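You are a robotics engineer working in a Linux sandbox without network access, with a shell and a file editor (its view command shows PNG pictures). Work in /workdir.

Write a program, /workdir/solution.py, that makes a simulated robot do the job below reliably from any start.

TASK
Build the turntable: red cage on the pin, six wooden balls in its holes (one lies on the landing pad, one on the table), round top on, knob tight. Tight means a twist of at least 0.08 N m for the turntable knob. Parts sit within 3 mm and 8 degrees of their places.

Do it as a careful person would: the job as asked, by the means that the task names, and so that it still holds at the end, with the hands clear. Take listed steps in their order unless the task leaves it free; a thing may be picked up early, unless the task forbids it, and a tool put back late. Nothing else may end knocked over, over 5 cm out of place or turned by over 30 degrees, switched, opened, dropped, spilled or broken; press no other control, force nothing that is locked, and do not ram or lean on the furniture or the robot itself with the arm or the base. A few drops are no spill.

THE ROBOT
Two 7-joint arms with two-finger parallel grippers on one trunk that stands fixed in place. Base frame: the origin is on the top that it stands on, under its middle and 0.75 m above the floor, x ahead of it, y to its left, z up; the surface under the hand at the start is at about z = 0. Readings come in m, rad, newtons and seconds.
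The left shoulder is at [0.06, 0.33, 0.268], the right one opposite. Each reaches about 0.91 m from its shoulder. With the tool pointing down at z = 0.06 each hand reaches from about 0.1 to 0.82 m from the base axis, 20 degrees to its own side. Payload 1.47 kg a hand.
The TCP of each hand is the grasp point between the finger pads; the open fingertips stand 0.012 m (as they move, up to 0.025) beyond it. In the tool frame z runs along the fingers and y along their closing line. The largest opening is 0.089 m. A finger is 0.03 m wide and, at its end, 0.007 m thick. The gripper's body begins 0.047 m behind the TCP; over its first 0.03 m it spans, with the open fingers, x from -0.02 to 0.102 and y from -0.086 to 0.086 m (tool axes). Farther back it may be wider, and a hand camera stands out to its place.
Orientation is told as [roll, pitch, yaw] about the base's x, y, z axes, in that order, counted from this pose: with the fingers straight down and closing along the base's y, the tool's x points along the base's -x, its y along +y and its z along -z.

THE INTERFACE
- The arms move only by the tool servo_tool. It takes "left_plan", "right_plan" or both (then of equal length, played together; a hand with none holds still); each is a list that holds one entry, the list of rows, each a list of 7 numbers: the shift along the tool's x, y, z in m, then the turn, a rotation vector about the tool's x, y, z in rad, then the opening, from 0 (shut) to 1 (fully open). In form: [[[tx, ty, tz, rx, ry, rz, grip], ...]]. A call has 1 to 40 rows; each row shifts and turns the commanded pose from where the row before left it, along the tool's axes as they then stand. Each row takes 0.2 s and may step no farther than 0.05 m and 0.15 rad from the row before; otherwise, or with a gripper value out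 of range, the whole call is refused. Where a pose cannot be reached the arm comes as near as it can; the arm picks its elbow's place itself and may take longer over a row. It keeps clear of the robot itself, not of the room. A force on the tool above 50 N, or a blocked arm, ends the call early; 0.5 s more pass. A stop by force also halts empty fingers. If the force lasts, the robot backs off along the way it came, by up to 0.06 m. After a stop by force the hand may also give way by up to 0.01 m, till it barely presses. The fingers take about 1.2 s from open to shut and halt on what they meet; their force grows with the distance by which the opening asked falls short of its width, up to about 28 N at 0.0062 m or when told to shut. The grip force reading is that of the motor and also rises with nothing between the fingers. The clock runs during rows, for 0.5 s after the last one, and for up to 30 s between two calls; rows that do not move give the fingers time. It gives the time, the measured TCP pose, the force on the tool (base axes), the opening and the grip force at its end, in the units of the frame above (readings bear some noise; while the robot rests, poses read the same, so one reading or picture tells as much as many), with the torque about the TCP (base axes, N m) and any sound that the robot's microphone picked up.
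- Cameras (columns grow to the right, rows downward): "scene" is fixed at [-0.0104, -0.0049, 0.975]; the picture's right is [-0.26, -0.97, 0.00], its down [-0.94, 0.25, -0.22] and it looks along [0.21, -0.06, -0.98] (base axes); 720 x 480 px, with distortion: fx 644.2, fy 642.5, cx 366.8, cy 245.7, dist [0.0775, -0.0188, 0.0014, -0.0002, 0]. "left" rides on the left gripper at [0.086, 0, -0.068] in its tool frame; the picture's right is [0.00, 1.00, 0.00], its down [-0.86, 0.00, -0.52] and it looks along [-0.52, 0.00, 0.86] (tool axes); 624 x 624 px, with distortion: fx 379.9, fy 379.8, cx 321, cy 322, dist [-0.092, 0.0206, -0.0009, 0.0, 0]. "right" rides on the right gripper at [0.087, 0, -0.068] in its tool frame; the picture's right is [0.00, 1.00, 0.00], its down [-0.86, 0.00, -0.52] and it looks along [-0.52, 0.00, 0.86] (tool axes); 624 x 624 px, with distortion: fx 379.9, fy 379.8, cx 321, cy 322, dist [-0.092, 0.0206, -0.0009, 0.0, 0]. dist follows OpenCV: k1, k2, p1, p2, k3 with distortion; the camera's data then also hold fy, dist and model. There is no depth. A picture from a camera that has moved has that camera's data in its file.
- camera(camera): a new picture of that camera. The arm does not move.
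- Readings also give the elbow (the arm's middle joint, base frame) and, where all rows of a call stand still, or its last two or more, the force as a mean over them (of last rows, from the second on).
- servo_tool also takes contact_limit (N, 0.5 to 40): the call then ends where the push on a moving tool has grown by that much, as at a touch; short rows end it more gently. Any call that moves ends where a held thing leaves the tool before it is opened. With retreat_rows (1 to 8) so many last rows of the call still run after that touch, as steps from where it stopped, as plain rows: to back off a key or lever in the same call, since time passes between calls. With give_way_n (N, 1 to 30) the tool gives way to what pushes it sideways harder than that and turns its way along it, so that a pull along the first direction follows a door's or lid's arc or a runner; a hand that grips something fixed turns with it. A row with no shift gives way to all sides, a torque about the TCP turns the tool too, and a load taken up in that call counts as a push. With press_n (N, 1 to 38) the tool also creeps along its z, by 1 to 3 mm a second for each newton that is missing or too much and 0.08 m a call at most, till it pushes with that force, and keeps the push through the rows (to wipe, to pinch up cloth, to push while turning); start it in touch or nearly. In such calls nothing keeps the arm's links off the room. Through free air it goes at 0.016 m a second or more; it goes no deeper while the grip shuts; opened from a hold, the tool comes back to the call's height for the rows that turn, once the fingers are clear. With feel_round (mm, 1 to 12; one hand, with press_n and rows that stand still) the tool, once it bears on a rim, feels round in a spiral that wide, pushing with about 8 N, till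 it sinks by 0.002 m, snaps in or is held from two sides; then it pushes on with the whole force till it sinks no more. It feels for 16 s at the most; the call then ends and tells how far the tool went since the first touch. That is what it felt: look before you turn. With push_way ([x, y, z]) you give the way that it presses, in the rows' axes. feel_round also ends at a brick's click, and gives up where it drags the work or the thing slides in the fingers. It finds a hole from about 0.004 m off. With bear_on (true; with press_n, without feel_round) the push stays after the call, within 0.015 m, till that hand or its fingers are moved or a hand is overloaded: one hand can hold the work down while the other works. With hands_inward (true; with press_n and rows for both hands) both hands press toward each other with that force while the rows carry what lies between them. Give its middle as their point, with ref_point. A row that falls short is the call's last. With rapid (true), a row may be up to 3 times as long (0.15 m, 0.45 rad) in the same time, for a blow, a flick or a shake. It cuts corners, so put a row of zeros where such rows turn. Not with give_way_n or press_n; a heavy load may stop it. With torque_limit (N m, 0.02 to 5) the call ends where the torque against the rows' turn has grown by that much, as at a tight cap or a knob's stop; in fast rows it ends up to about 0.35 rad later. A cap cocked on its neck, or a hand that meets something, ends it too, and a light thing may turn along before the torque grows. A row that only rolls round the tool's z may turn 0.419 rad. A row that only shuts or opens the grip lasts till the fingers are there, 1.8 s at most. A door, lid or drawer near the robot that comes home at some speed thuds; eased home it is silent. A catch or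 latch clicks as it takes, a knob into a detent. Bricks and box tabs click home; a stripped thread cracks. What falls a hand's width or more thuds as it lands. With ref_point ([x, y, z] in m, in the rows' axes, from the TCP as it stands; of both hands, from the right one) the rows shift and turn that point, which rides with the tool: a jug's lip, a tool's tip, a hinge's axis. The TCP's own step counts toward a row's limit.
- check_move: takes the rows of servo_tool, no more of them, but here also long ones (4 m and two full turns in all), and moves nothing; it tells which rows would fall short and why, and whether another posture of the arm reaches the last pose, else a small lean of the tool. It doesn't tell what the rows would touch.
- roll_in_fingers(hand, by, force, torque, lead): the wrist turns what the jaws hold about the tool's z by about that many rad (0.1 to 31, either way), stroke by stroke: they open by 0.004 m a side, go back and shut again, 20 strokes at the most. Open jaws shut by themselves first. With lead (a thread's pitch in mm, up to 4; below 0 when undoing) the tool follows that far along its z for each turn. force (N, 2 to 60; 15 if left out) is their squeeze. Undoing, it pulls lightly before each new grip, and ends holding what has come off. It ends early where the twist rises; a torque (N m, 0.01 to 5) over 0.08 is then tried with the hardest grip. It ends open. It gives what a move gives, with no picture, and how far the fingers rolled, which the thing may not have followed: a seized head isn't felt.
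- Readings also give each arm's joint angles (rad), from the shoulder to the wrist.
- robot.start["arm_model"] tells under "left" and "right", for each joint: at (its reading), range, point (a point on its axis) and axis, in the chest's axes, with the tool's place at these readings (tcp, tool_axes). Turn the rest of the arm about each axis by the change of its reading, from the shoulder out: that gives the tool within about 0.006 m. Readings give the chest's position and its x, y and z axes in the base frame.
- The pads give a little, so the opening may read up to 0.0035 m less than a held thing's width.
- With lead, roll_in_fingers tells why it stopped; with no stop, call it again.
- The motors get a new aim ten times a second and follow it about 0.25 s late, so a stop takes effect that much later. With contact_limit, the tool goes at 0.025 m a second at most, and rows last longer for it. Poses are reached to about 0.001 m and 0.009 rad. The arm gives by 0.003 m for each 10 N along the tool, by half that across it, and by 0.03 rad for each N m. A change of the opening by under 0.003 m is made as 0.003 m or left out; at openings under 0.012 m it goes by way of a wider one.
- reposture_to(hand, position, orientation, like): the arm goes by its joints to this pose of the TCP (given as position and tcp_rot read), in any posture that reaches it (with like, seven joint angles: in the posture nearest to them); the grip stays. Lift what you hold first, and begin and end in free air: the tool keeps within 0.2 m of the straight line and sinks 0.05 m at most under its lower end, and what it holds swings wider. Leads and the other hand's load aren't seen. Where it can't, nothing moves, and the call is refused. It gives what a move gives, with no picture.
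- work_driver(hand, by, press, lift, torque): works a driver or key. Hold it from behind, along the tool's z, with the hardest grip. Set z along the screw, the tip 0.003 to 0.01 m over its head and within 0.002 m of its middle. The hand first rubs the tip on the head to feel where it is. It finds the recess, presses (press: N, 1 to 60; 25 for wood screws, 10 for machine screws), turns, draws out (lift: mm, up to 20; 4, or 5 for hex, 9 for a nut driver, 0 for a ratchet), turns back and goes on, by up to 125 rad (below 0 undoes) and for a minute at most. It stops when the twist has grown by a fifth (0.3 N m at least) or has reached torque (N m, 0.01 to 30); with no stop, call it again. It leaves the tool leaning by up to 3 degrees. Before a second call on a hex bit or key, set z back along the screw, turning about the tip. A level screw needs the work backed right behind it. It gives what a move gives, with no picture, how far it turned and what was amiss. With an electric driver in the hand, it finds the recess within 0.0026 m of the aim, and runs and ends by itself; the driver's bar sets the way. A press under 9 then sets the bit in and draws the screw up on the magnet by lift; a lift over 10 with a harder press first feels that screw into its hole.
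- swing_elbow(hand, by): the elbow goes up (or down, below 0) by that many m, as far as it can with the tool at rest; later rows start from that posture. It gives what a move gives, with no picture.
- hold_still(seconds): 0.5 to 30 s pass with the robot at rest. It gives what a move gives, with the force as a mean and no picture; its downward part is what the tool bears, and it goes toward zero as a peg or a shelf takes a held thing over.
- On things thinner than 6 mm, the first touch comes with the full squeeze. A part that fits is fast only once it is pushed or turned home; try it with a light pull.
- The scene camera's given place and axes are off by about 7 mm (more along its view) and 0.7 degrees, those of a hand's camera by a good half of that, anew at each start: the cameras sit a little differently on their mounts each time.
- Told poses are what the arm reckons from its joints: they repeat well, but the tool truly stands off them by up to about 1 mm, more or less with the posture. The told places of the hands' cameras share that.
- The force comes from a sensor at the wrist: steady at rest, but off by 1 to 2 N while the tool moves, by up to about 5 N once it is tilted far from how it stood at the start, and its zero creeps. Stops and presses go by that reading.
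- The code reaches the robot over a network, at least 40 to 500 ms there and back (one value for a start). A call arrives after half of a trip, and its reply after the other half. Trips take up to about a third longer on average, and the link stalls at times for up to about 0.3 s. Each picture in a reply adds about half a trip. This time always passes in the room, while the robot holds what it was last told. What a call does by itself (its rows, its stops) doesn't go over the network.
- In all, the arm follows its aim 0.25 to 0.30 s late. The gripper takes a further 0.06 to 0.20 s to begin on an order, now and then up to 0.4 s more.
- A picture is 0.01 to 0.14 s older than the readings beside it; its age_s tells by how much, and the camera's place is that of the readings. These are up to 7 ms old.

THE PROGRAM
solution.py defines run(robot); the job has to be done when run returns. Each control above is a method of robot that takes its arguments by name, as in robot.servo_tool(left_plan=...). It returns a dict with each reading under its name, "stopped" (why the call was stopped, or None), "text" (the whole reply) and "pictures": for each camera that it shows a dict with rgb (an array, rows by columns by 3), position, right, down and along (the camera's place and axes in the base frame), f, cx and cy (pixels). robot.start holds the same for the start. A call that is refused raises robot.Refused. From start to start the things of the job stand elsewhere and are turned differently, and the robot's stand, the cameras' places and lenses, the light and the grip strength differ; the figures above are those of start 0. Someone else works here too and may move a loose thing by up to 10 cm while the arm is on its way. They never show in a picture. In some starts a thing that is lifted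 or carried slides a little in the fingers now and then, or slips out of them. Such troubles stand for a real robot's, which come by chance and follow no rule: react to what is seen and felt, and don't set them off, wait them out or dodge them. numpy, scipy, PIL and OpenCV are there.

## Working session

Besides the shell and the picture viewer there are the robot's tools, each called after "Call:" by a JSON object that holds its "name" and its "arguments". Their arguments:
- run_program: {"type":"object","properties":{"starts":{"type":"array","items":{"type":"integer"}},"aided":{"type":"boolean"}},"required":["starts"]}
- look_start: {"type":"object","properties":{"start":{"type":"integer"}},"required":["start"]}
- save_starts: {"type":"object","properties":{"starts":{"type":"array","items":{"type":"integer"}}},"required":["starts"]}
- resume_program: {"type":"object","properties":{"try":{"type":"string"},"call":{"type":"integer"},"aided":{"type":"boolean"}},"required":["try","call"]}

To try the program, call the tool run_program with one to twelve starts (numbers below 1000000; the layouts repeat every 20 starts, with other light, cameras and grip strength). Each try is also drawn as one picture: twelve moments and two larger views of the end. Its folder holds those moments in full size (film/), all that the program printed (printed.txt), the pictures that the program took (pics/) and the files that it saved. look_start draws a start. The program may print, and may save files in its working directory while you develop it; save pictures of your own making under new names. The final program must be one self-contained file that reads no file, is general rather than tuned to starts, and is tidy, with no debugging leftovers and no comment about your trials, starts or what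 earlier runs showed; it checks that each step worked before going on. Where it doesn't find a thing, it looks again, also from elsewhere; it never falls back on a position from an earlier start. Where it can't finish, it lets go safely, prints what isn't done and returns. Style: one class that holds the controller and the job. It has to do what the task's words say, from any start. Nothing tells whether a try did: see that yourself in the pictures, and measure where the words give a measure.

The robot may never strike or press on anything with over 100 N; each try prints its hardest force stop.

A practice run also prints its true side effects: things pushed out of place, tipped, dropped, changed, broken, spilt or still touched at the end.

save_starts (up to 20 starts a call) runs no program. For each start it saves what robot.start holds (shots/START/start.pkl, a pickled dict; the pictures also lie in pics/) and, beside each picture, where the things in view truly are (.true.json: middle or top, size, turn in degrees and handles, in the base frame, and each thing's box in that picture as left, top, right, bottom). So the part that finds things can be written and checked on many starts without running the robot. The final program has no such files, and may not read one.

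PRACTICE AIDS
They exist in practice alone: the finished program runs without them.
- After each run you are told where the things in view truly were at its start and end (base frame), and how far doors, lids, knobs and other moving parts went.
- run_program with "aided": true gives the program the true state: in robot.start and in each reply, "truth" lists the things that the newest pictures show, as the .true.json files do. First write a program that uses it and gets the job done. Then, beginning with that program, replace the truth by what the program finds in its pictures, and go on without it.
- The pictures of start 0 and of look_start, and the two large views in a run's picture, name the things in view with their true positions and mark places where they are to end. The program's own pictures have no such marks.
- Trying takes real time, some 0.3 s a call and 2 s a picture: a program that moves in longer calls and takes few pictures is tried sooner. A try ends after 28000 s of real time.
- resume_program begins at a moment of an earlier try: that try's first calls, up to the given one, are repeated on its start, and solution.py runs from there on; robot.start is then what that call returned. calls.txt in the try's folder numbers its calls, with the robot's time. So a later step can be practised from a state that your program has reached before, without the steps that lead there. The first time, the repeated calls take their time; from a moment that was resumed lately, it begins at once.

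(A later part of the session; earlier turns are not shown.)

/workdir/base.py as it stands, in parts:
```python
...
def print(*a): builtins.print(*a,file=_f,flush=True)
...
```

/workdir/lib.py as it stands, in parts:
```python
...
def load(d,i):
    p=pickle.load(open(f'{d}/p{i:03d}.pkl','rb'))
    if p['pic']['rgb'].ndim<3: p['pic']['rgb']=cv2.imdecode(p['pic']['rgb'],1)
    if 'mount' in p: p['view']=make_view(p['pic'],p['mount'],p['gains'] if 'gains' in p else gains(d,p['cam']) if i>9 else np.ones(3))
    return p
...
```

View /workdir/runs/025_start619/film.png

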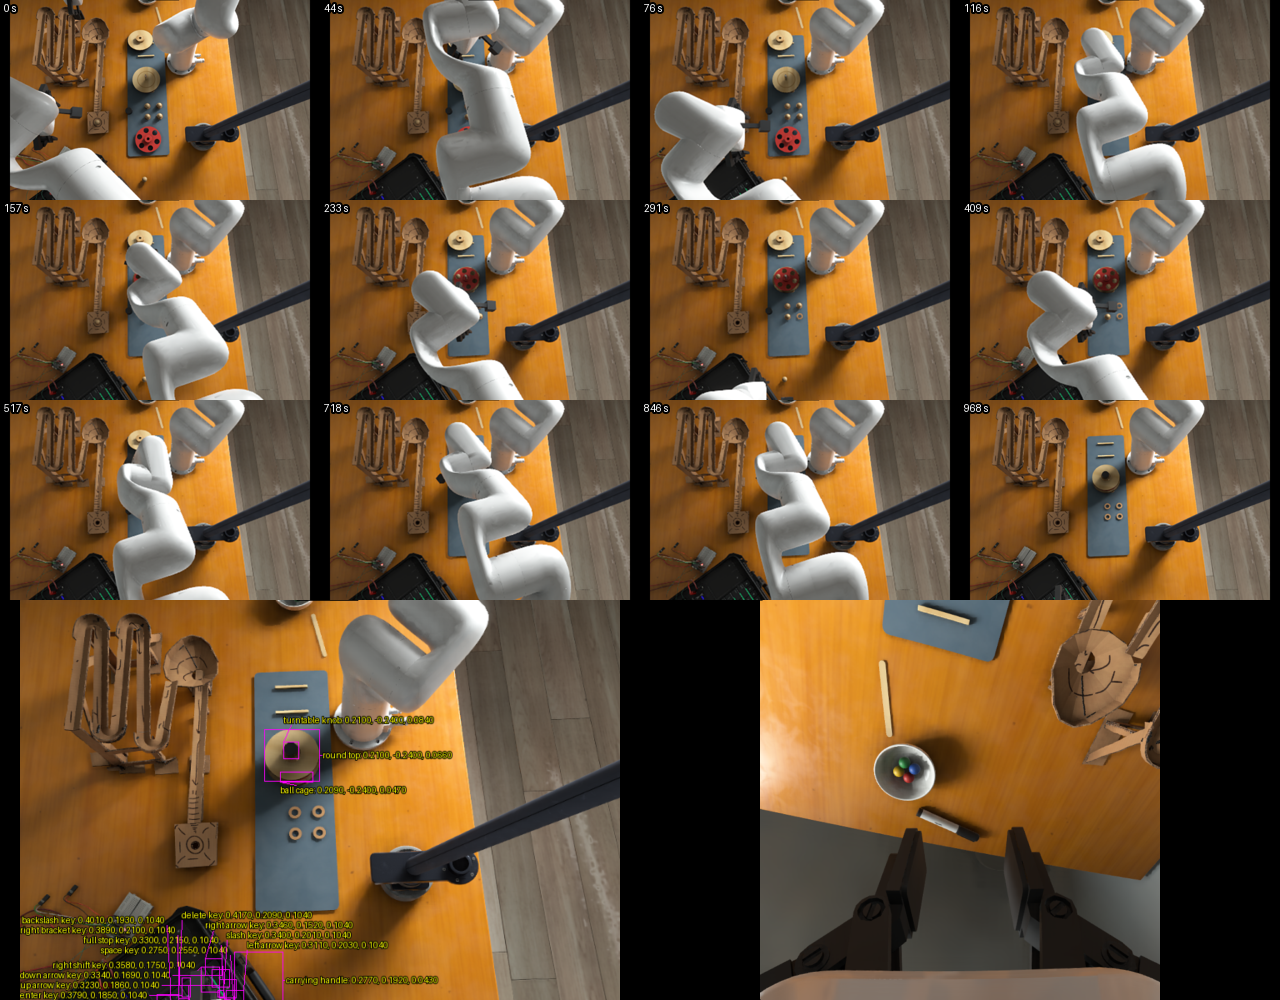

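```bash
cd /workdir && cat > endviews.py <<'EOF'
import sys, glob, numpy as np, cv2, os
runs = sorted(glob.glob(f"runs/{sys.argv[1]}_*"))
tiles=[[],[]]
for d in runs:
    pics = sorted(glob.glob(d+"/pics/*_left.png"))
    best=None
    for p in pics:
        im=cv2.imread(p).astype(float)+1
        b,g,r=im[...,0],im[...,1],im[...,2]
        m=(g<0.52*r)&(b>0.55*g)&(r>50)
        if m.sum()>12000: best=(p,m)
    p,m=best
    ys,xs=np.nonzero(m); cx,cy=int(np.median(xs)),int(np.median(ys))
    im=cv2.copyMakeBorder(cv2.imread(p),140,140,140,140,cv2.BORDER_CONSTANT)
    t=im[cy:cy+280,cx:cx+280].copy()
    cv2.putText(t,d[-3:]+" "+os.path.basename(p)[:3],(4,16),0,0.55,(255,255,255),2)
    tiles[0].append(t)
    im=cv2.copyMakeBorder(cv2.imread(pics[-1]),140,140,140,140,cv2.BORDER_CONSTANT)
    t=im[cy:cy+280,cx:cx+280].copy()
    cv2.putText(t,d[-3:]+" "+os.path.basename(pics[-1])[:3],(4,16),0,0.55,(255,255,255),2)
    tiles[1].append(t)
rows=[]
for ts in tiles:
    while len(ts)%5: ts.append(np.zeros((280,280,3),np.uint8))
    rows+=[np.hstack(ts[i:i+5]) for i in range(0,len(ts),5)]
cv2.imwrite(f"endviews_{sys.argv[1]}.png",np.vstack(rows))
EOF
python3 endviews.py 025
```

```text
(no output)
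```

View /workdir/endviews_025.png

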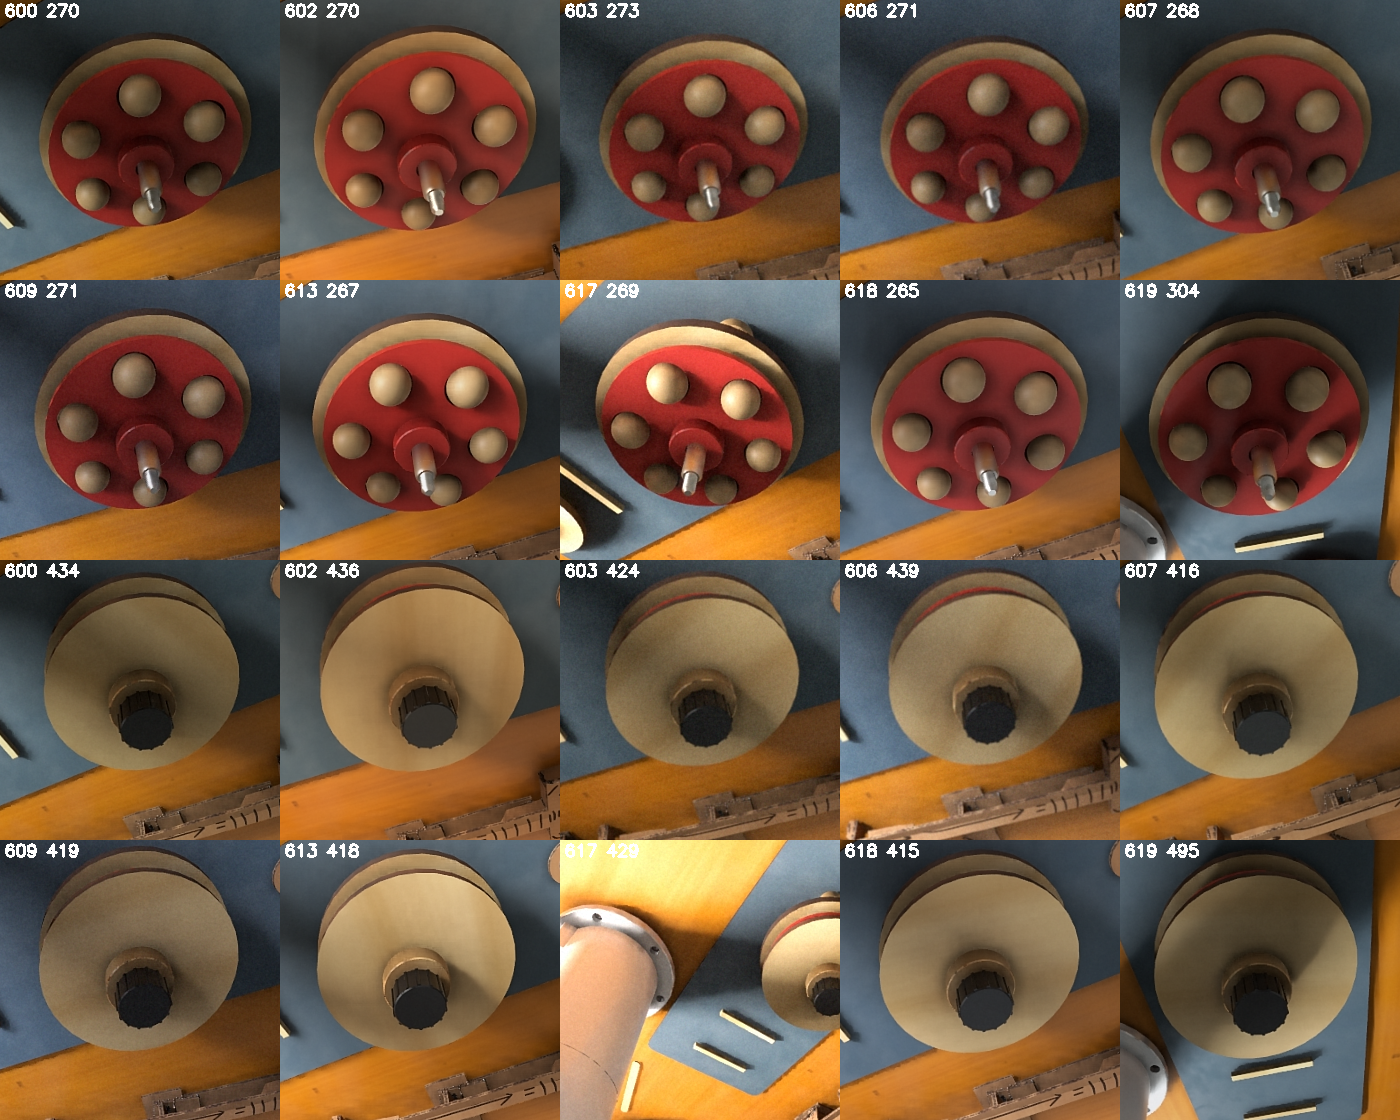

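```bash
cd /workdir && cat dev.py | head -80; echo ------; diff main.py runs/024_start556/solution.py | head -90
```

```text
# ---------------- development wrapper ----------------
import pickle, builtins, time as _time, traceback, inspect as _inspect
_f = open("log.txt", "w")
def log(*a): builtins.print(*a, file=_f, flush=True)
np.set_printoptions(suppress=True, precision=4, linewidth=200)
_KN={'ball cage':'cage','wooden ball':'ball','round top':'top','turntable knob':'knob'}
def _chain(): return '<'.join(f.function for f in _inspect.stack(0)[2:12] if f.function not in('call','wrap','<lambda>','<listcomp>','build','run','move','shift') and f.filename==_inspect.stack(0)[0].filename)
DROPS=[]
_rng=np.random.default_rng()
class Spy:
    def __init__(s, robot): s.r=robot; s.start=robot.start; s.Refused=robot.Refused; s.n=0; s.calls=0; s.truth=None; s.b=None; s.last=robot.start; s.known={}
    def __getattr__(s, name):
        def call(**kw):
            if name=='servo_tool' and _chain().startswith('carry') and s.b.held.kind in DROPS:
                key=[k for k in kw if 'plan' in k][0]; rows=kw[key][0]; DROPS.remove(s.b.held.kind)
                k=_rng.integers(3,max(4,len(rows)-2)); w=(PARTS[s.b.held.kind].width+0.012)/WIDEST
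                log('   DROP',s.b.held.kind,'row',k,'of',len(rows))
                s.r.servo_tool(**{key:[rows[:k]+[q[:6]+[w] for q in rows[k:k+2]]]}); s.calls+=1
                r=dict(s.r.servo_tool(**{key:[[[0]*7]]})); r['stopped']='test drop'
            else: r=getattr(s.r,name)(**kw)
            s.calls+=1
            if name=='camera':
                c=kw['camera']; d={k:v for k,v in s.last.items() if k not in('pictures','arm_model')}
                pic=dict(r['pictures'][c]); pic['rgb']=cv2.imencode('.png',np.asarray(pic['rgb'],np.uint8))[1]
                d.update(pic=pic,cam=c,tag=_chain(),truth=r.get('truth'),mount=s.b.mount.get(c,np.zeros(6)).copy(),gains=s.b.gains[c].copy(),stand=dict(s.b.stand)); s.truth=r.get('truth')
                pickle.dump(d,open('p%03d.pkl'%s.n,'wb')); log('#%d'%s.calls,'pic',s.n,c,d['tag']); s.n+=1
                for t in s.truth or []:
                    if t['name'] in _KN:
                        k=s.known.setdefault(t['name'],[]); c=np.array(t['centre'])
                        if all(np.linalg.norm(c-q)>0.0025 for q in k): k.append(c); log('      TRUTH',t['name'],t['centre'],t['yaw'],t['tilt'])
            elif name=='check_move':
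                if 'would fall short' in r['text']: log('#%d'%s.calls,'CHECKFAIL',_chain(),r['text'][:300].replace('\n',' | '))
            else:
                s.last=r; h=kw.get('hand') or ('left' if 'left_plan' in kw else 'right')
                ex={k:v for k,v in r.items() if not k.startswith(('left_','right_','chest','left j','right j','stopped')) and k not in('text','truth','pictures','time')}
                log('#%d'%s.calls,'t=%.1f'%r['time'],h[0],r[h+'_position'],r[h+'_tcp_rot'],'F',r[h+'_wrist_force'],'Tz',r[h+'_ft_torque'][2],'w',r[h+'_width'],r[h+'_finger_force'],'j7',r[h+'_joint angles'][6],_chain().split('<')[:3],{k:v for k,v in kw.items() if 'plan' not in k and k!='push_way'} or '',('STOP '+r['stopped'][:200]) if r['stopped'] else '',ex or '')
            return r
        return call
def _err(spy,kind,state):
    c=[t for t in spy.truth or [] if _KN.get(t['name'])==kind]
    if not c: return ''
    t=min(c,key=lambda t:np.linalg.norm(t['centre']-state[:3]))
    return 'err %s tilt %s'%(np.round((state[:3]+0.003*(kind=='top')*axis_of(state)-t['centre'])*1000,1),t['tilt'])
def run(robot):
    global measure
    spy=Spy(robot); b=spy.b=TurntableBuilder(spy)
    def hook(name,after):
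        f=getattr(b,name)
        def wrap(*a,**k):
            r=f(*a,**k); after(r,*a); return r
        setattr(b,name,wrap)
    def spotted(r,hand,kind,target,distance,*a):
        log('   SPOT',kind,target[:3],distance,'pics',spy.n-2,spy.n-1)
        for s in r: log('     SEEN',kind,distance,s.state,'%.2f'%s.clarity,_err(spy,kind,s.state))
    hook('spot',spotted)
    hook('calibrate',lambda r,h,*a: log('   CAL',r,h,b.mount[h],b.stand.get(h),b.gains[h]))
    hook('still_held',lambda r: r or log('   LOST!'))
    hook('seated',lambda r,k: log('   SEATED',k,bool(r),b.stand['left'],empty_holes(r.views,r.state) if r and k=='cage' else ''))
    hook('plan_grasp',lambda r,h,k,*a: log('   PLAN',h,k,r and 'cost %.2f yaw %.2f lean %.2f'%(r.cost,yaw_of(h,r.pose),r.lean)))
    hook('grasp',lambda r,h,k,*a: log('   GRASP',k,r))
    def carried(r,*a):
        if not r: return
        p,R=b.pose(b.held.hand); log('   HELD',b.held.kind,'slid',np.round((b.held.point-hold_point(b.held.kind,b.held.lean,-0.02*b.held.lean))*1000,1),np.round(np.degrees((R@b.held.axis)[:2]),1),_err(spy,b.held.kind,upright(p+R@b.held.point)))
    hook('carry',carried)
    t=_time.process_time()
    try: b.build()
    except Exception: log(traceback.format_exc()); print(traceback.format_exc()[-600:])
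    log('END cpu',_time.process_time()-t,'pics',spy.n,'calls',spy.calls)
------
1,1053d0
< """Builds the turntable: cage on the pin, six balls in its holes, round top on, knob tight.
< 
< Every part is found by fitting its round outlines to the edges in the hand cameras' pictures.
< A part's state is [x, y, z, slope of its axis along x, slope along y, turn about its axis].
< A tool pose is (position, matrix whose columns are the tool's axes). Units: m, rad, N.
< """
< from contextlib import suppress
< from types import SimpleNamespace
< 
< import cv2
< import numpy as np
< from scipy.ndimage import map_coordinates
< from scipy.optimize import least_squares
< from scipy.spatial.transform import Rotation
< 
< UP = np.array([0.0, 0.0, 1.0])
< 
< # The robot. In the tool frame, BODY outlines the underside of a gripper and its camera, BEHIND
< # the room that its back needs next to something tall, and FINGER how thick a finger is at each z.
< SHOULDERS = {"left": np.array([0.06, 0.33, 0.268]), "right": np.array([0.06, -0.33, 0.268])}
< PARKS = {"left": np.array([0.3, 0.24, 0.3]), "right": np.array([0.27, -0.55, 0.33])}
< PARK_POSTURES = {"left": [0.7, -0.8, -0.3, 2.5, -0.2, 1.5, -2.4],
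<                  "right": [0.8, -1.3, -0.8, 2.2, -0.8, 2.0, -1.7]}
< SIDES = {"left": 1, "right": -1}
< OTHER = {"left": "right", "right": "left"}
< POSTS = np.array([[0.06, 0.33], [0.0, 0.0], [0.06, -0.33]])
< CAMERA = np.array([0.086, 0.0, -0.068])
< BODY = np.array([(x, y, -0.047) for x in (-0.025, 0.025) for y in (-0.07, -0.035, 0, 0.035, 0.07)]
<                 + [(x, y, -0.047) for x in (0.05, 0.078, 0.104) for y in (-0.02, 0.02)])
< BEHIND = np.array([(x, y, -0.08) for x in (-0.036, -0.046) for y in (-0.07, -0.035, 0, 0.035, 0.07)])
< FINGER = ((0.003, 0.024), (0.01, 0.02), (0.018, -0.003))
< WIDEST = 0.089
< 
< # How it works: distances of the camera, places round the stand to search, and grasping.
< # A calibration view is (distance, lean, swivel from the arm's bearing).
< # A grip is a lean of the tool and how far off the fingers' middle the part is held.
< FAR, NEAR = 0.38, 0.32
< LOOKOUTS = np.array([(0.07, 0.2, 0), (0.07, -0.12, 0), (0.0, 0.0, 0.045), (0.0, 0.35, 0),
<                      (0.22, 0.1, 0), (0.22, -0.2, 0), (0.03, -0.36, 0), (-0.14, 0.2, 0),
<                      (-0.14, 0.0, 0)])
< CALIBRATION_VIEWS = ((0.3, 0.0, 0.7), (0.2, -0.25, 0.7), (0.22, 0.25, 1.8), (0.21, 0.0, 2.9))
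< YAWS = np.radians(np.arange(-180, 180, 10))
< GRIPS = [(lean, -0.02 * lean) for lean in np.arange(-7, 10) * 0.07] + [(0.0, -0.009), (0.0, 0.009)]
< TRAVEL_HEIGHT, CLEAR_HEIGHT = 0.125, 0.27
< SLACK = 0.014
< TRIES = 5
< FIRM_TWIST = 0.2
< 
< # The parts. A disc's origin is the middle of its upper face, a ball's or the knob's its centre.
< BALL_RADIUS = 0.0095
< HOLE_CIRCLE = 0.035
< PIN_TIP = 0.049
< 
< # The height of each origin over the stand's board when the turntable is built.
< SEATS = {"stand": 0.0, "cage": 0.009, "ball": 0.0095, "top": 0.025, "knob": 0.0455}
< 
< # Per part: its width in the grip, how far below its origin the fingertips go and its foot lies,
< # and the lookout to search first.
< PARTS = {
<     "cage": SimpleNamespace(width=0.028, depth=-0.002, foot=0.009, lookout=0),
<     "ball": SimpleNamespace(width=0.019, depth=0.005, foot=0.0095, lookout=0),
<     "top": SimpleNamespace(width=0.036, depth=-0.002, foot=0.006, lookout=1),
<     "knob": SimpleNamespace(width=0.028, depth=0.004, foot=0.008, lookout=0),
< }
< 
< # Colour steps from the inside of an outline to its outside; the best row counts.
< WOOD = np.array([[0.8, 0.5, -0.3], [-0.3, 0.3, 0.9]])
< RED = np.array([[0.7, -0.9, 0.0]])
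< LIGHT = np.array([[0.6, 0.6, 0.6]])
< ANY = np.vstack([LIGHT, WOOD, RED, -LIGHT, -WOOD, -RED])
< MAT_TINT = np.array([1.0, 1.16, 1.2])
< 
< # Outlines: (radius, height over the origin, side, colour step, number of the cage's hole).
< # Side 1 shows only on the half that faces the camera, -1 only on the far half, 0 all round.
< OUTLINES = {
<     "stand": [(0.056, 0.0, 0, WOOD, None), (0.0336, 0.0, 0, LIGHT, None),
<               (0.0365, 0.0, 0, -LIGHT, None)],
<     "stand rim": [(0.056, 0.0, 0, WOOD, None)],
<     "cage": [(0.05, 0.0, -1, RED, None), (0.05, -0.0043, 1, RED, None)]
<     + [(0.0101, height, side, -RED, hole)
<        for hole in range(6) for height, side in ((0.0, 1), (-0.0043, -1))],
<     "top": [(0.054, 0.0, 0, WOOD, None), (0.0055, 0.012, 0, -LIGHT, None)],
<     "top rim": [(0.054, 0.0, 0, WOOD, None)],
<     "cage rim": [(0.05, 0.0, 0, RED, None)],
<     "knob": [(0.013, 0.008, -1, -LIGHT, None), (0.013, -0.008, 1, -LIGHT, None)],
<     "ball": [(BALL_RADIUS, 0.0, 0, ANY, None)],
< }
< DISCS = ("stand", "cage", "top")
< 
```

```bash
cd /workdir && cat runs/025_start619/pics/304_left.json; echo; python3 - <<'EOF'
import glob,json,os
for d in sorted(glob.glob("runs/025_*")):
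    print(d, len(glob.glob(d+"/pics/*.png")))
d="runs/025_start619"
for p in sorted(glob.glob(d+"/pics/*.json"))[3:]:
    j=json.load(open(p))
    print(os.path.basename(p)[:-5], [round(v,3) for v in j["position"]], end=" | ")
EOF
```

```text
{"position": [0.2088, -0.1192, 0.2112], "right": [0.9633, -0.2686, -0.0036], "down": [-0.1755, -0.6396, 0.7484], "along": [-0.2034, -0.7202, -0.6633], "f": 379.9, "cx": 321.0, "cy": 322.0, "fy": 379.8, "dist": [-0.092, 0.0206, -0.0009, 0.0, 0], "model": "radial", "age_s": 0.045}
runs/025_start600 83
runs/025_start602 79
runs/025_start603 79
runs/025_start606 84
runs/025_start607 79
runs/025_start609 79
runs/025_start613 79
runs/025_start617 79
runs/025_start618 79
runs/025_start619 79
007_right [0.237, -0.155, 0.417] | 011_right [0.226, -0.278, 0.417] | 014_right [0.116, -0.23, 0.325] | 018_right [0.112, -0.193, 0.209] | 021_right [0.201, -0.232, 0.259] | 026_right [0.25, -0.198, 0.238] | 033_left [0.118, -0.175, 0.398] | 039_left [0.219, -0.134, 0.209] | 044_left [0.199, -0.246, 0.26] | 048_left [0.211, -0.304, 0.24] | 051_left [0.248, 0.026, 0.392] | 055_left [0.248, -0.103, 0.392] | 059_left [0.183, 0.054, 0.333] | 062_left [0.183, -0.055, 0.333] | 068_left [0.129, 0.013, 0.157] | 074_left [0.129, -0.223, 0.211] | 086_left [0.135, -0.145, 0.211] | 093_left [0.208, -0.119, 0.211] | 099_left [0.137, -0.145, 0.212] | 105_left [0.208, -0.119, 0.212] | 110_left [0.248, 0.026, 0.394] | 113_left [0.248, -0.103, 0.394] | 117_left [0.376, -0.019, 0.351] | 120_left [0.376, -0.128, 0.351] | 125_left [0.319, -0.073, 0.156] | 130_left [0.162, -0.221, 0.16] | 138_left [0.136, -0.144, 0.21] | 145_left [0.207, -0.119, 0.211] | 150_left [0.135, -0.036, 0.334] | 153_left [0.135, -0.144, 0.334] | 158_left [0.076, -0.09, 0.148] | 163_left [0.092, -0.221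, 0.162] | 171_left [0.137, -0.145, 0.212] | 177_left [0.208, -0.119, 0.212] | 183_left [0.202, 0.2, 0.331] | 186_left [0.202, 0.092, 0.331] | 190_left [0.147, 0.117, 0.138] | 196_left [0.172, -0.272, 0.162] | 205_left [0.137, -0.145, 0.212] | 210_left [0.207, -0.119, 0.212] | 215_left [0.134, -0.079, 0.332] | 218_left [0.134, -0.188, 0.332] | 222_left [0.075, -0.134, 0.146] | 228_left [0.221, -0.289, 0.161] | 235_left [0.137, -0.145, 0.211] | 240_left [0.208, -0.12, 0.212] | 246_left [0.182, -0.035, 0.336] | 249_left [0.182, -0.144, 0.335] | 253_left [0.123, -0.09, 0.146] | 259_left [0.234, -0.358, 0.162] | 267_left [0.137, -0.145, 0.211] | 272_left [0.207, -0.119, 0.211] | 276_left [0.183, -0.08, 0.333] | 279_left [0.183, -0.189, 0.332] | 284_left [0.123, -0.133, 0.146] | 290_left [0.25, -0.204, 0.162] | 300_left [0.138, -0.145, 0.211] | 304_left [0.209, -0.119, 0.211] | 312_right [0.271, -0.287, 0.393] | 317_right [0.248, -0.424, 0.393] | 320_right [0.195, -0.386, 0.335] | 323_right [0.204, -0.49, 0.335] | 328_right [0.158, -0.457, 0.161] | 333_right [0.171, -0.305, 0.213] | 345_left [0.136, -0.145, 0.228] | 350_left [0.207, -0.12, 0.228] | 355_left [0.248, 0.026, 0.391] | 358_left [0.247, -0.103, 0.39] | 362_left [0.257, -0.061, 0.33] | 365_left [0.258, -0.17, 0.33] | 369_left [0.199, -0.117, 0.142] | 375_left [0.285, -0.196, 0.198] | 388_left [0.137, -0.145, 0.248] | 393_left [0.208, -0.119, 0.248] | 490_left [0.137, -0.145, 0.249] | 495_left [0.208, -0.119, 0.249] | 
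```

```bash
cd /workdir && for s in 619 618 606 600; do echo $s; awk '{print $4}' runs/025_start$s/calls.txt | sort | uniq -c | tr '\n' ' '; echo; done; python3 - <<'EOF'
import glob,json,os
for s in (600,606):
    d=f"runs/025_start{s}"
    print("\n",d)
    for p in sorted(glob.glob(d+"/pics/*.json"))[13:]:
        j=json.load(open(p))
        print(os.path.basename(p)[:5], [round(v,2) for v in j["position"]], end=" | ")
EOF
echo; cat runs/024_start556/solution.py; cat runs/024_start556/printed.txt
```

```text
619
     76 camera      86 check_move      22 reposture_to     263 servo_tool 
618
     76 camera      77 check_move       9 reposture_to     209 servo_tool 
606
     81 camera      82 check_move      13 reposture_to     217 servo_tool 
600
     80 camera      81 check_move       9 reposture_to     214 servo_tool 

 runs/025_start600
047_l [0.3, 0.08, 0.39] | 050_l [0.3, -0.05, 0.39] | 054_l [0.23, 0.1, 0.33] | 058_l [0.23, -0.01, 0.33] | 064_l [0.17, 0.05, 0.15] | 070_l [0.18, -0.19, 0.2] | 082_l [0.18, -0.1, 0.21] | 085_l [0.15, -0.17, 0.21] | 089_l [0.18, -0.11, 0.21] | 092_l [0.15, -0.17, 0.21] | 096_l [0.3, 0.07, 0.39] | 099_l [0.3, -0.06, 0.39] | 104_l [0.25, 0.21, 0.33] | 108_l [0.25, 0.1, 0.33] | 113_l [0.19, 0.16, 0.14] | 119_l [0.15, -0.15, 0.16] | 127_l [0.18, -0.11, 0.21] | 131_l [0.14, -0.17, 0.21] | 134_l [0.18, 0.01, 0.33] | 138_l [0.19, -0.09, 0.33] | 143_l [0.13, -0.04, 0.14] | 148_l [0.21, -0.17, 0.16] | 156_l [0.18, -0.1, 0.21] | 159_l [0.14, -0.16, 0.21] | 163_l [0.18, -0.03, 0.33] | 166_l [0.18, -0.14, 0.33] | 171_l [0.13, -0.08, 0.14] | 177_l [0.17, -0.27, 0.16] | 185_l [0.18, -0.1, 0.21] | 188_l [0.14, -0.16, 0.21] | 191_l [0.23, 0.01, 0.33] | 194_l [0.23, -0.09, 0.33] | 199_l [0.17, -0.04, 0.14] | 205_l [0.22, -0.22, 0.16] | 212_l [0.18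, -0.1, 0.21] | 215_l [0.14, -0.16, 0.21] | 219_l [0.42, -0.02, 0.35] | 222_l [0.44, -0.13, 0.35] | 227_l [0.36, -0.07, 0.16] | 232_l [0.27, -0.24, 0.16] | 240_l [0.18, -0.11, 0.21] | 243_l [0.15, -0.16, 0.21] | 246_l [0.23, -0.03, 0.33] | 249_l [0.23, -0.14, 0.33] | 254_l [0.17, -0.09, 0.15] | 260_l [0.29, -0.31, 0.17] | 267_l [0.18, -0.11, 0.21] | 270_l [0.15, -0.17, 0.21] | 276_r [0.31, -0.24, 0.39] | 280_r [0.27, -0.35, 0.39] | 283_r [0.2, -0.32, 0.33] | 289_r [0.17, -0.43, 0.33] | 293_r [0.15, -0.4, 0.18] | 299_r [0.25, -0.22, 0.24] | 311_l [0.18, -0.11, 0.23] | 314_l [0.14, -0.17, 0.23] | 317_l [0.3, 0.07, 0.39] | 320_l [0.3, -0.05, 0.39] | 323_l [0.29, -0.03, 0.33] | 327_l [0.29, -0.14, 0.33] | 330_l [0.23, 0.23, 0.39] | 333_l [0.23, 0.1, 0.39] | 336_l [0.29, -0.04, 0.33] | 339_l [0.29, -0.15, 0.33] | 344_l [0.23, -0.09, 0.14] | 350_l [0.33, -0.13, 0.19] | 362_l [0.18, -0.1, 0.25] | 365_l [0.14, -0.16, 0.25] | 431_l [0.18, -0.11, 0.25] | 434_l [0.14, -0.16, 0.25] | 
 runs/025_start606
046_l [0.35, 0.12, 0.39] | 049_l [0.35, -0.0, 0.39] | 053_l [0.28, 0.15, 0.33] | 056_l [0.28, 0.04, 0.33] | 062_l [0.23, 0.1, 0.15] | 068_l [0.22, -0.14, 0.2] | 082_l [0.22, -0.07, 0.21] | 086_l [0.19, -0.13, 0.21] | 089_l [0.22, -0.07, 0.21] | 092_l [0.19, -0.13, 0.21] | 096_l [0.35, 0.12, 0.39] | 099_l [0.35, -0.01, 0.39] | 103_l [0.23, 0.06, 0.33] | 107_l [0.23, -0.05, 0.33] | 113_l [0.18, 0.01, 0.14] | 119_l [0.19, -0.1, 0.16] | 127_l [0.22, -0.07, 0.21] | 130_l [0.19, -0.13, 0.21] | 135_l [0.31, 0.29, 0.33] | 138_l [0.33, 0.2, 0.33] | 143_l [0.29, 0.2, 0.14] | 149_l [0.26, -0.12, 0.16] | 158_l [0.22, -0.07, 0.21] | 161_l [0.19, -0.13, 0.21] | 164_l [0.28, 0.02, 0.33] | 167_l [0.28, -0.09, 0.33] | 172_l [0.22, -0.04, 0.14] | 178_l [0.27, -0.17, 0.16] | 186_l [0.22, -0.07, 0.21] |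 189_l [0.19, -0.13, 0.21] | 192_l [0.24, 0.02, 0.33] | 195_l [0.23, -0.09, 0.33] | 200_l [0.18, -0.04, 0.14] | 205_l [0.22, -0.22, 0.16] | 213_l [0.22, -0.07, 0.21] | 216_l [0.19, -0.13, 0.21] | 219_l [0.28, 0.06, 0.33] | 222_l [0.28, -0.05, 0.33] | 227_l [0.22, 0.01, 0.14] | 233_l [0.32, -0.19, 0.16] | 240_l [0.22, -0.06, 0.21] | 243_l [0.19, -0.13, 0.21] | 247_l [0.44, 0.04, 0.35] | 250_l [0.44, -0.07, 0.35] | 254_l [0.38, -0.02, 0.15] | 260_l [0.33, -0.26, 0.16] | 268_l [0.22, -0.06, 0.21] | 271_l [0.19, -0.13, 0.21] | 276_r [0.35, -0.2, 0.39] | 280_r [0.33, -0.31, 0.39] | 284_r [0.25, -0.29, 0.33] | 289_r [0.23, -0.41, 0.33] | 294_r [0.18, -0.37, 0.16] | 299_r [0.28, -0.19, 0.22] | 310_l [0.22, -0.06, 0.23] | 313_l [0.19, -0.13, 0.23] | 316_l [0.35, 0.13, 0.39] | 319_l [0.35, -0.0, 0.39] | 322_l [0.33, 0.04, 0.33] | 325_l [0.33, -0.07, 0.33] | 330_l [0.27, -0.01, 0.14] | 334_l [0.33, 0.04, 0.33] | 337_l [0.33, -0.07, 0.33] | 340_l [0.31, 0.12, 0.33] | 344_l [0.31, 0.01, 0.33] | 348_l [0.31, -0.01, 0.14] | 354_l [0.37, -0.07, 0.19] | 365_l [0.22, -0.07, 0.25] | 370_l [0.19, -0.13, 0.25] | 435_l [0.22, -0.07, 0.25] | 439_l [0.19, -0.13, 0.25] | 
def run(robot):
    print('start', robot.start['left_ft_torque'], robot.start['left_width'])
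    r = robot.servo_tool(left_plan=[[[0,0,0,0,0,0,0.45]]]); z = r['left_ft_torque'][2]
    r = robot.hold_still(seconds=5)
    r = robot.servo_tool(left_plan=[[[0,0,0,0,0,0,0]]])
    out = []
    for i in range(30):
        r = robot.servo_tool(left_plan=[[[0,0,0,0,0,-0.02 if i < 10 else -0.05,0],[0]*7]])
        out.append((r['left_tcp_rot'][2], round(r['left_ft_torque'][2]-z, 2)))
    print(out)
start [-0.03, 0.03, 0.28] 0.0275
[(-2.499, -0.11), (-2.477, -0.12), (-2.458, -0.14), (-2.433, -0.14), (-2.419, -0.14), (-2.396, -0.15), (-2.374, -0.13), (-2.356, -0.13), (-2.336, -0.13), (-2.313, -0.13), (-2.265, -0.11), (-2.217, -0.07), (-2.164, -0.07), (-2.113, -0.04), (-2.059, -0.03), (-2.013, -0.01), (-1.967, -0.02), (-1.909, -0.02), (-1.864, -0.02), (-1.817, 0.0), (-1.766, -0.02), (-1.714, -0.02), (-1.663, -0.01), (-1.613, -0.01), (-1.564, -0.02), (-1.512, -0.01), (-1.464, -0.01), (-1.417, -0.01), (-1.367, -0.02), (-1.314, -0.02)]
```

```bash
cd /workdir && python3 - <<'EOF'
import cv2,numpy as np
rows=[]
for s,ns in ((600,(323,327,336,339)),(606,(325,330,337,348))):
    r=[]
    for n in ns:
        t=cv2.resize(cv2.imread(f"runs/025_start{s}/pics/{n}_left.png"),(380,380),interpolation=cv2.INTER_AREA)
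        cv2.putText(t,f"{s} {n}",(4,16),0,0.55,(255,255,255),2); r.append(t)
    rows.append(np.hstack(r))
cv2.imwrite("knob_search_025.png",np.vstack(rows))
EOF
cp runs/024_start556/solution.py solution.py
```

```text
(no output)
```

View /workdir/knob_search_025.png

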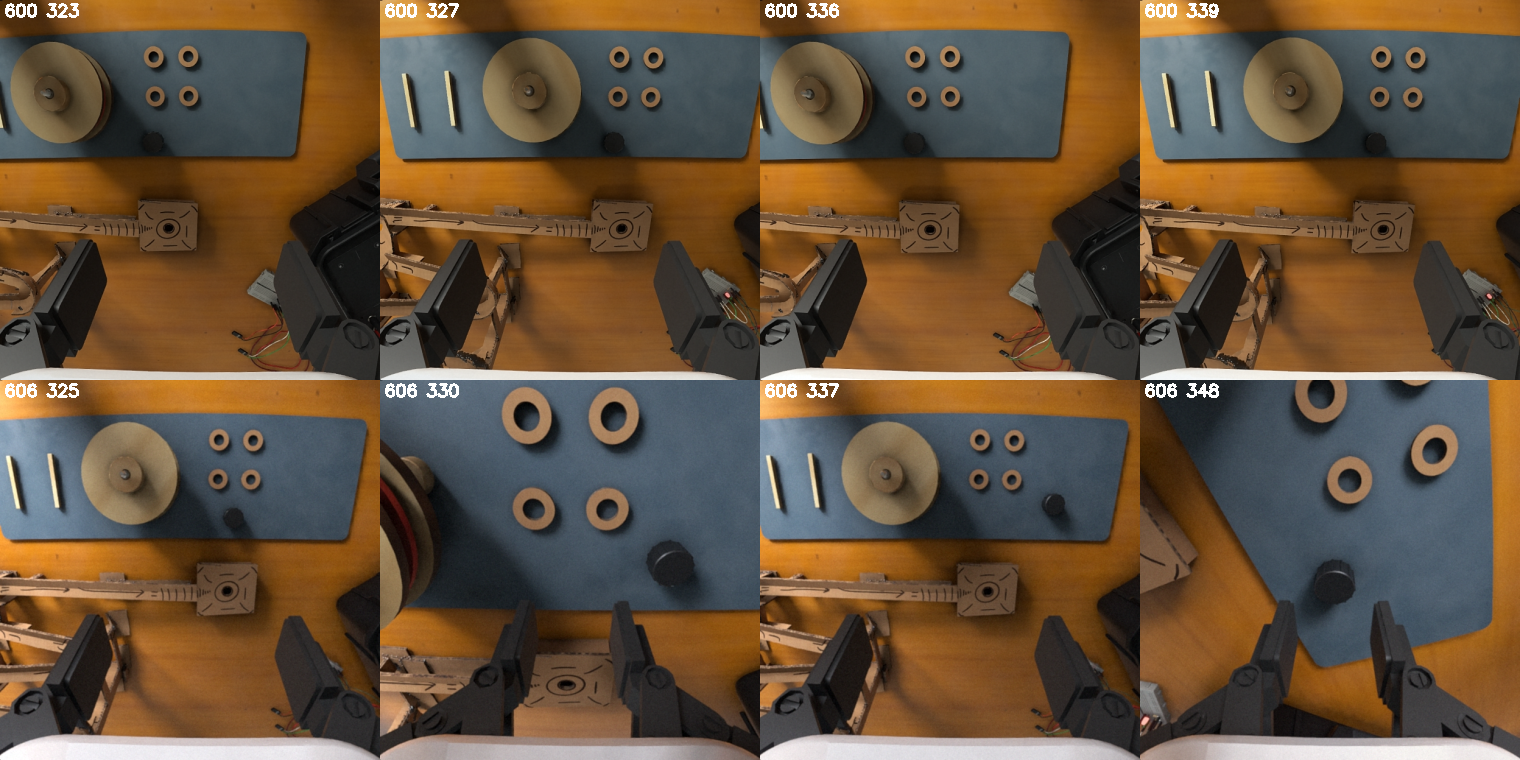

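Call:
{"name": "resume_program", "arguments": {"try": "025_start606", "call": 382}}

```text
start 606: the program ran to its end; ended at 735 s after 33 calls; force stops 0; side effects: tt knob is still touched; picture: runs/026_start606/film.png
truly, at the start (base frame, m): ball cage middle [0.31, 0.098, 0.013], turned -78.0 degrees; wooden ball middle [0.262, 0.008, 0.014], turned -90.0 degrees; wooden ball middle [0.262, -0.036, 0.014], turned -90.0 degrees; wooden ball middle [0.31, 0.008, 0.014], turned 90.0 degrees; wooden ball middle [0.31, -0.036, 0.014], turned 90.0 degrees; wooden ball middle [0.465, -0.018, 0.028], turned -89.0 degrees; wooden ball middle [0.355, 0.254, 0.01], turned 74.0 degrees; round top middle [0.254, -0.355, 0.015], turned 92.0 degrees; turntable knob middle [0.36, -0.014, 0.012], turned -90.0 degrees; right arrow key middle [0.446, 0.252, 0.104], slid to -0.0 (shut 0.0, open 0.002); down arrow key middle [0.435, 0.269, 0.104], slid to -0.0 (shut 0.0, open 0.002); right shift key middle [0.458, 0.275, 0.104], slid to -0.0 (shut 0.0, open 0.002); up arrow key middle [0.423, 0.286, 0.104], slid to -0.0 (shut 0.0, open 0.002); enter key middle [0.479, 0.285, 0.104], slid to -0.0 (shut 0.0, open 0.002); slash key middle [0.44, 0.301, 0.104], slid to -0.0 (shut 0.0, open 0.002); left arrow key middle [0.411, 0.303, 0.104], slid to -0.0 (shut 0.0, open 0.002)
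truly, at the end (base frame, m): ball cage middle [0.31, -0.14, 0.047], turned -79.0 degrees; wooden ball middle [0.277, -0.129, 0.048], turned -109.0 degrees; wooden ball middle [0.285, -0.164, 0.048], turned -51.0 degrees; wooden ball middle [0.304, -0.106, 0.048], turned -131.0 degrees; wooden ball middle [0.336, -0.118, 0.048], turned 134.0 degrees; wooden ball middle [0.318, -0.175, 0.047], turned 12.0 degrees; wooden ball middle [0.343, -0.151, 0.047], turned 107.0 degrees; turntable knob middle [0.311, -0.14, 0.084], turned 150.0 degrees; turntable stand middle [0.311, -0.14, 0.045], turned -90.0 degrees; ball board middle [0.31, -0.1, 0.007], turned -90.0 degrees; cardboard ball run middle [0.55, -0.244, 0.105], turned -90.0 degrees; yellow ball middle [0.282, -0.555, 0.019], turned -90.0 degrees; green ball middle [0.289, -0.537, 0.019], turned 90.0 degrees; red ball middle [0.3, -0.563, 0.019], turned 90.0 degrees; blue ball middle [0.308, -0.545, 0.019], turned 90.0 degrees; ball dish middle [0.295, -0.55, 0.018], turned -90.0 degrees
truly, parts that move: right arrow key slides from 0 (shut) to 2 (open) mm: -0 at the start, -0 to -0 on the way, -0 at the end; down arrow key slides from 0 (shut) to 2 (open) mm: -0 at the start, -0 to -0 on the way, -0 at the end; right shift key slides from 0 (shut) to 2 (open) mm: -0 at the start, -0 to -0 on the way, -0 at the end; up arrow key slides from 0 (shut) to 2 (open) mm: -0 at the start, -0 to -0 on the way, -0 at the end; enter key slides from 0 (shut) to 2 (open) mm: -0 at the start, -0 to -0 on the way, -0 at the end; slash key slides from 0 (shut) to 2 (open) mm: -0 at the start, -0 to -0 on the way, -0 at the end; left arrow key slides from 0 (shut) to 2 (open) mm: -0 at the start, -0 to -0 on the way, -0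 at the end; space key slides from 0 (shut) to 2 (open) mm: -0 at the start, -0 to -0 on the way, -0 at the end
start [0.1, -0.01, 0.25] 0.028
[(-2.492, -0.05), (-2.478, -0.12), (-2.456, -0.14), (-2.436, -0.15), (-2.414, -0.13), (-2.395, -0.15), (-2.374, -0.14), (-2.356, -0.14), (-2.337, -0.13), (-2.316, -0.11), (-2.267, -0.1), (-2.213, -0.07), (-2.164, -0.06), (-2.112, -0.04), (-2.066, -0.04), (-2.012, -0.01), (-1.965, -0.02), (-1.916, 0.0), (-1.859, -0.01), (-1.817, -0.01), (-1.766, -0.02), (-1.712, -0.01), (-1.661, -0.01), (-1.612, 0.0), (-1.562, -0.01), (-1.517, -0.01), (-1.466, -0.02), (-1.416, -0.01), (-1.368, -0.01), (-1.314, -0.01)]
```

```bash
cd /workdir && cp main.py solution.py && cmp solution.py runs/025_start606/solution.py && echo restored
```

```text
restored
```

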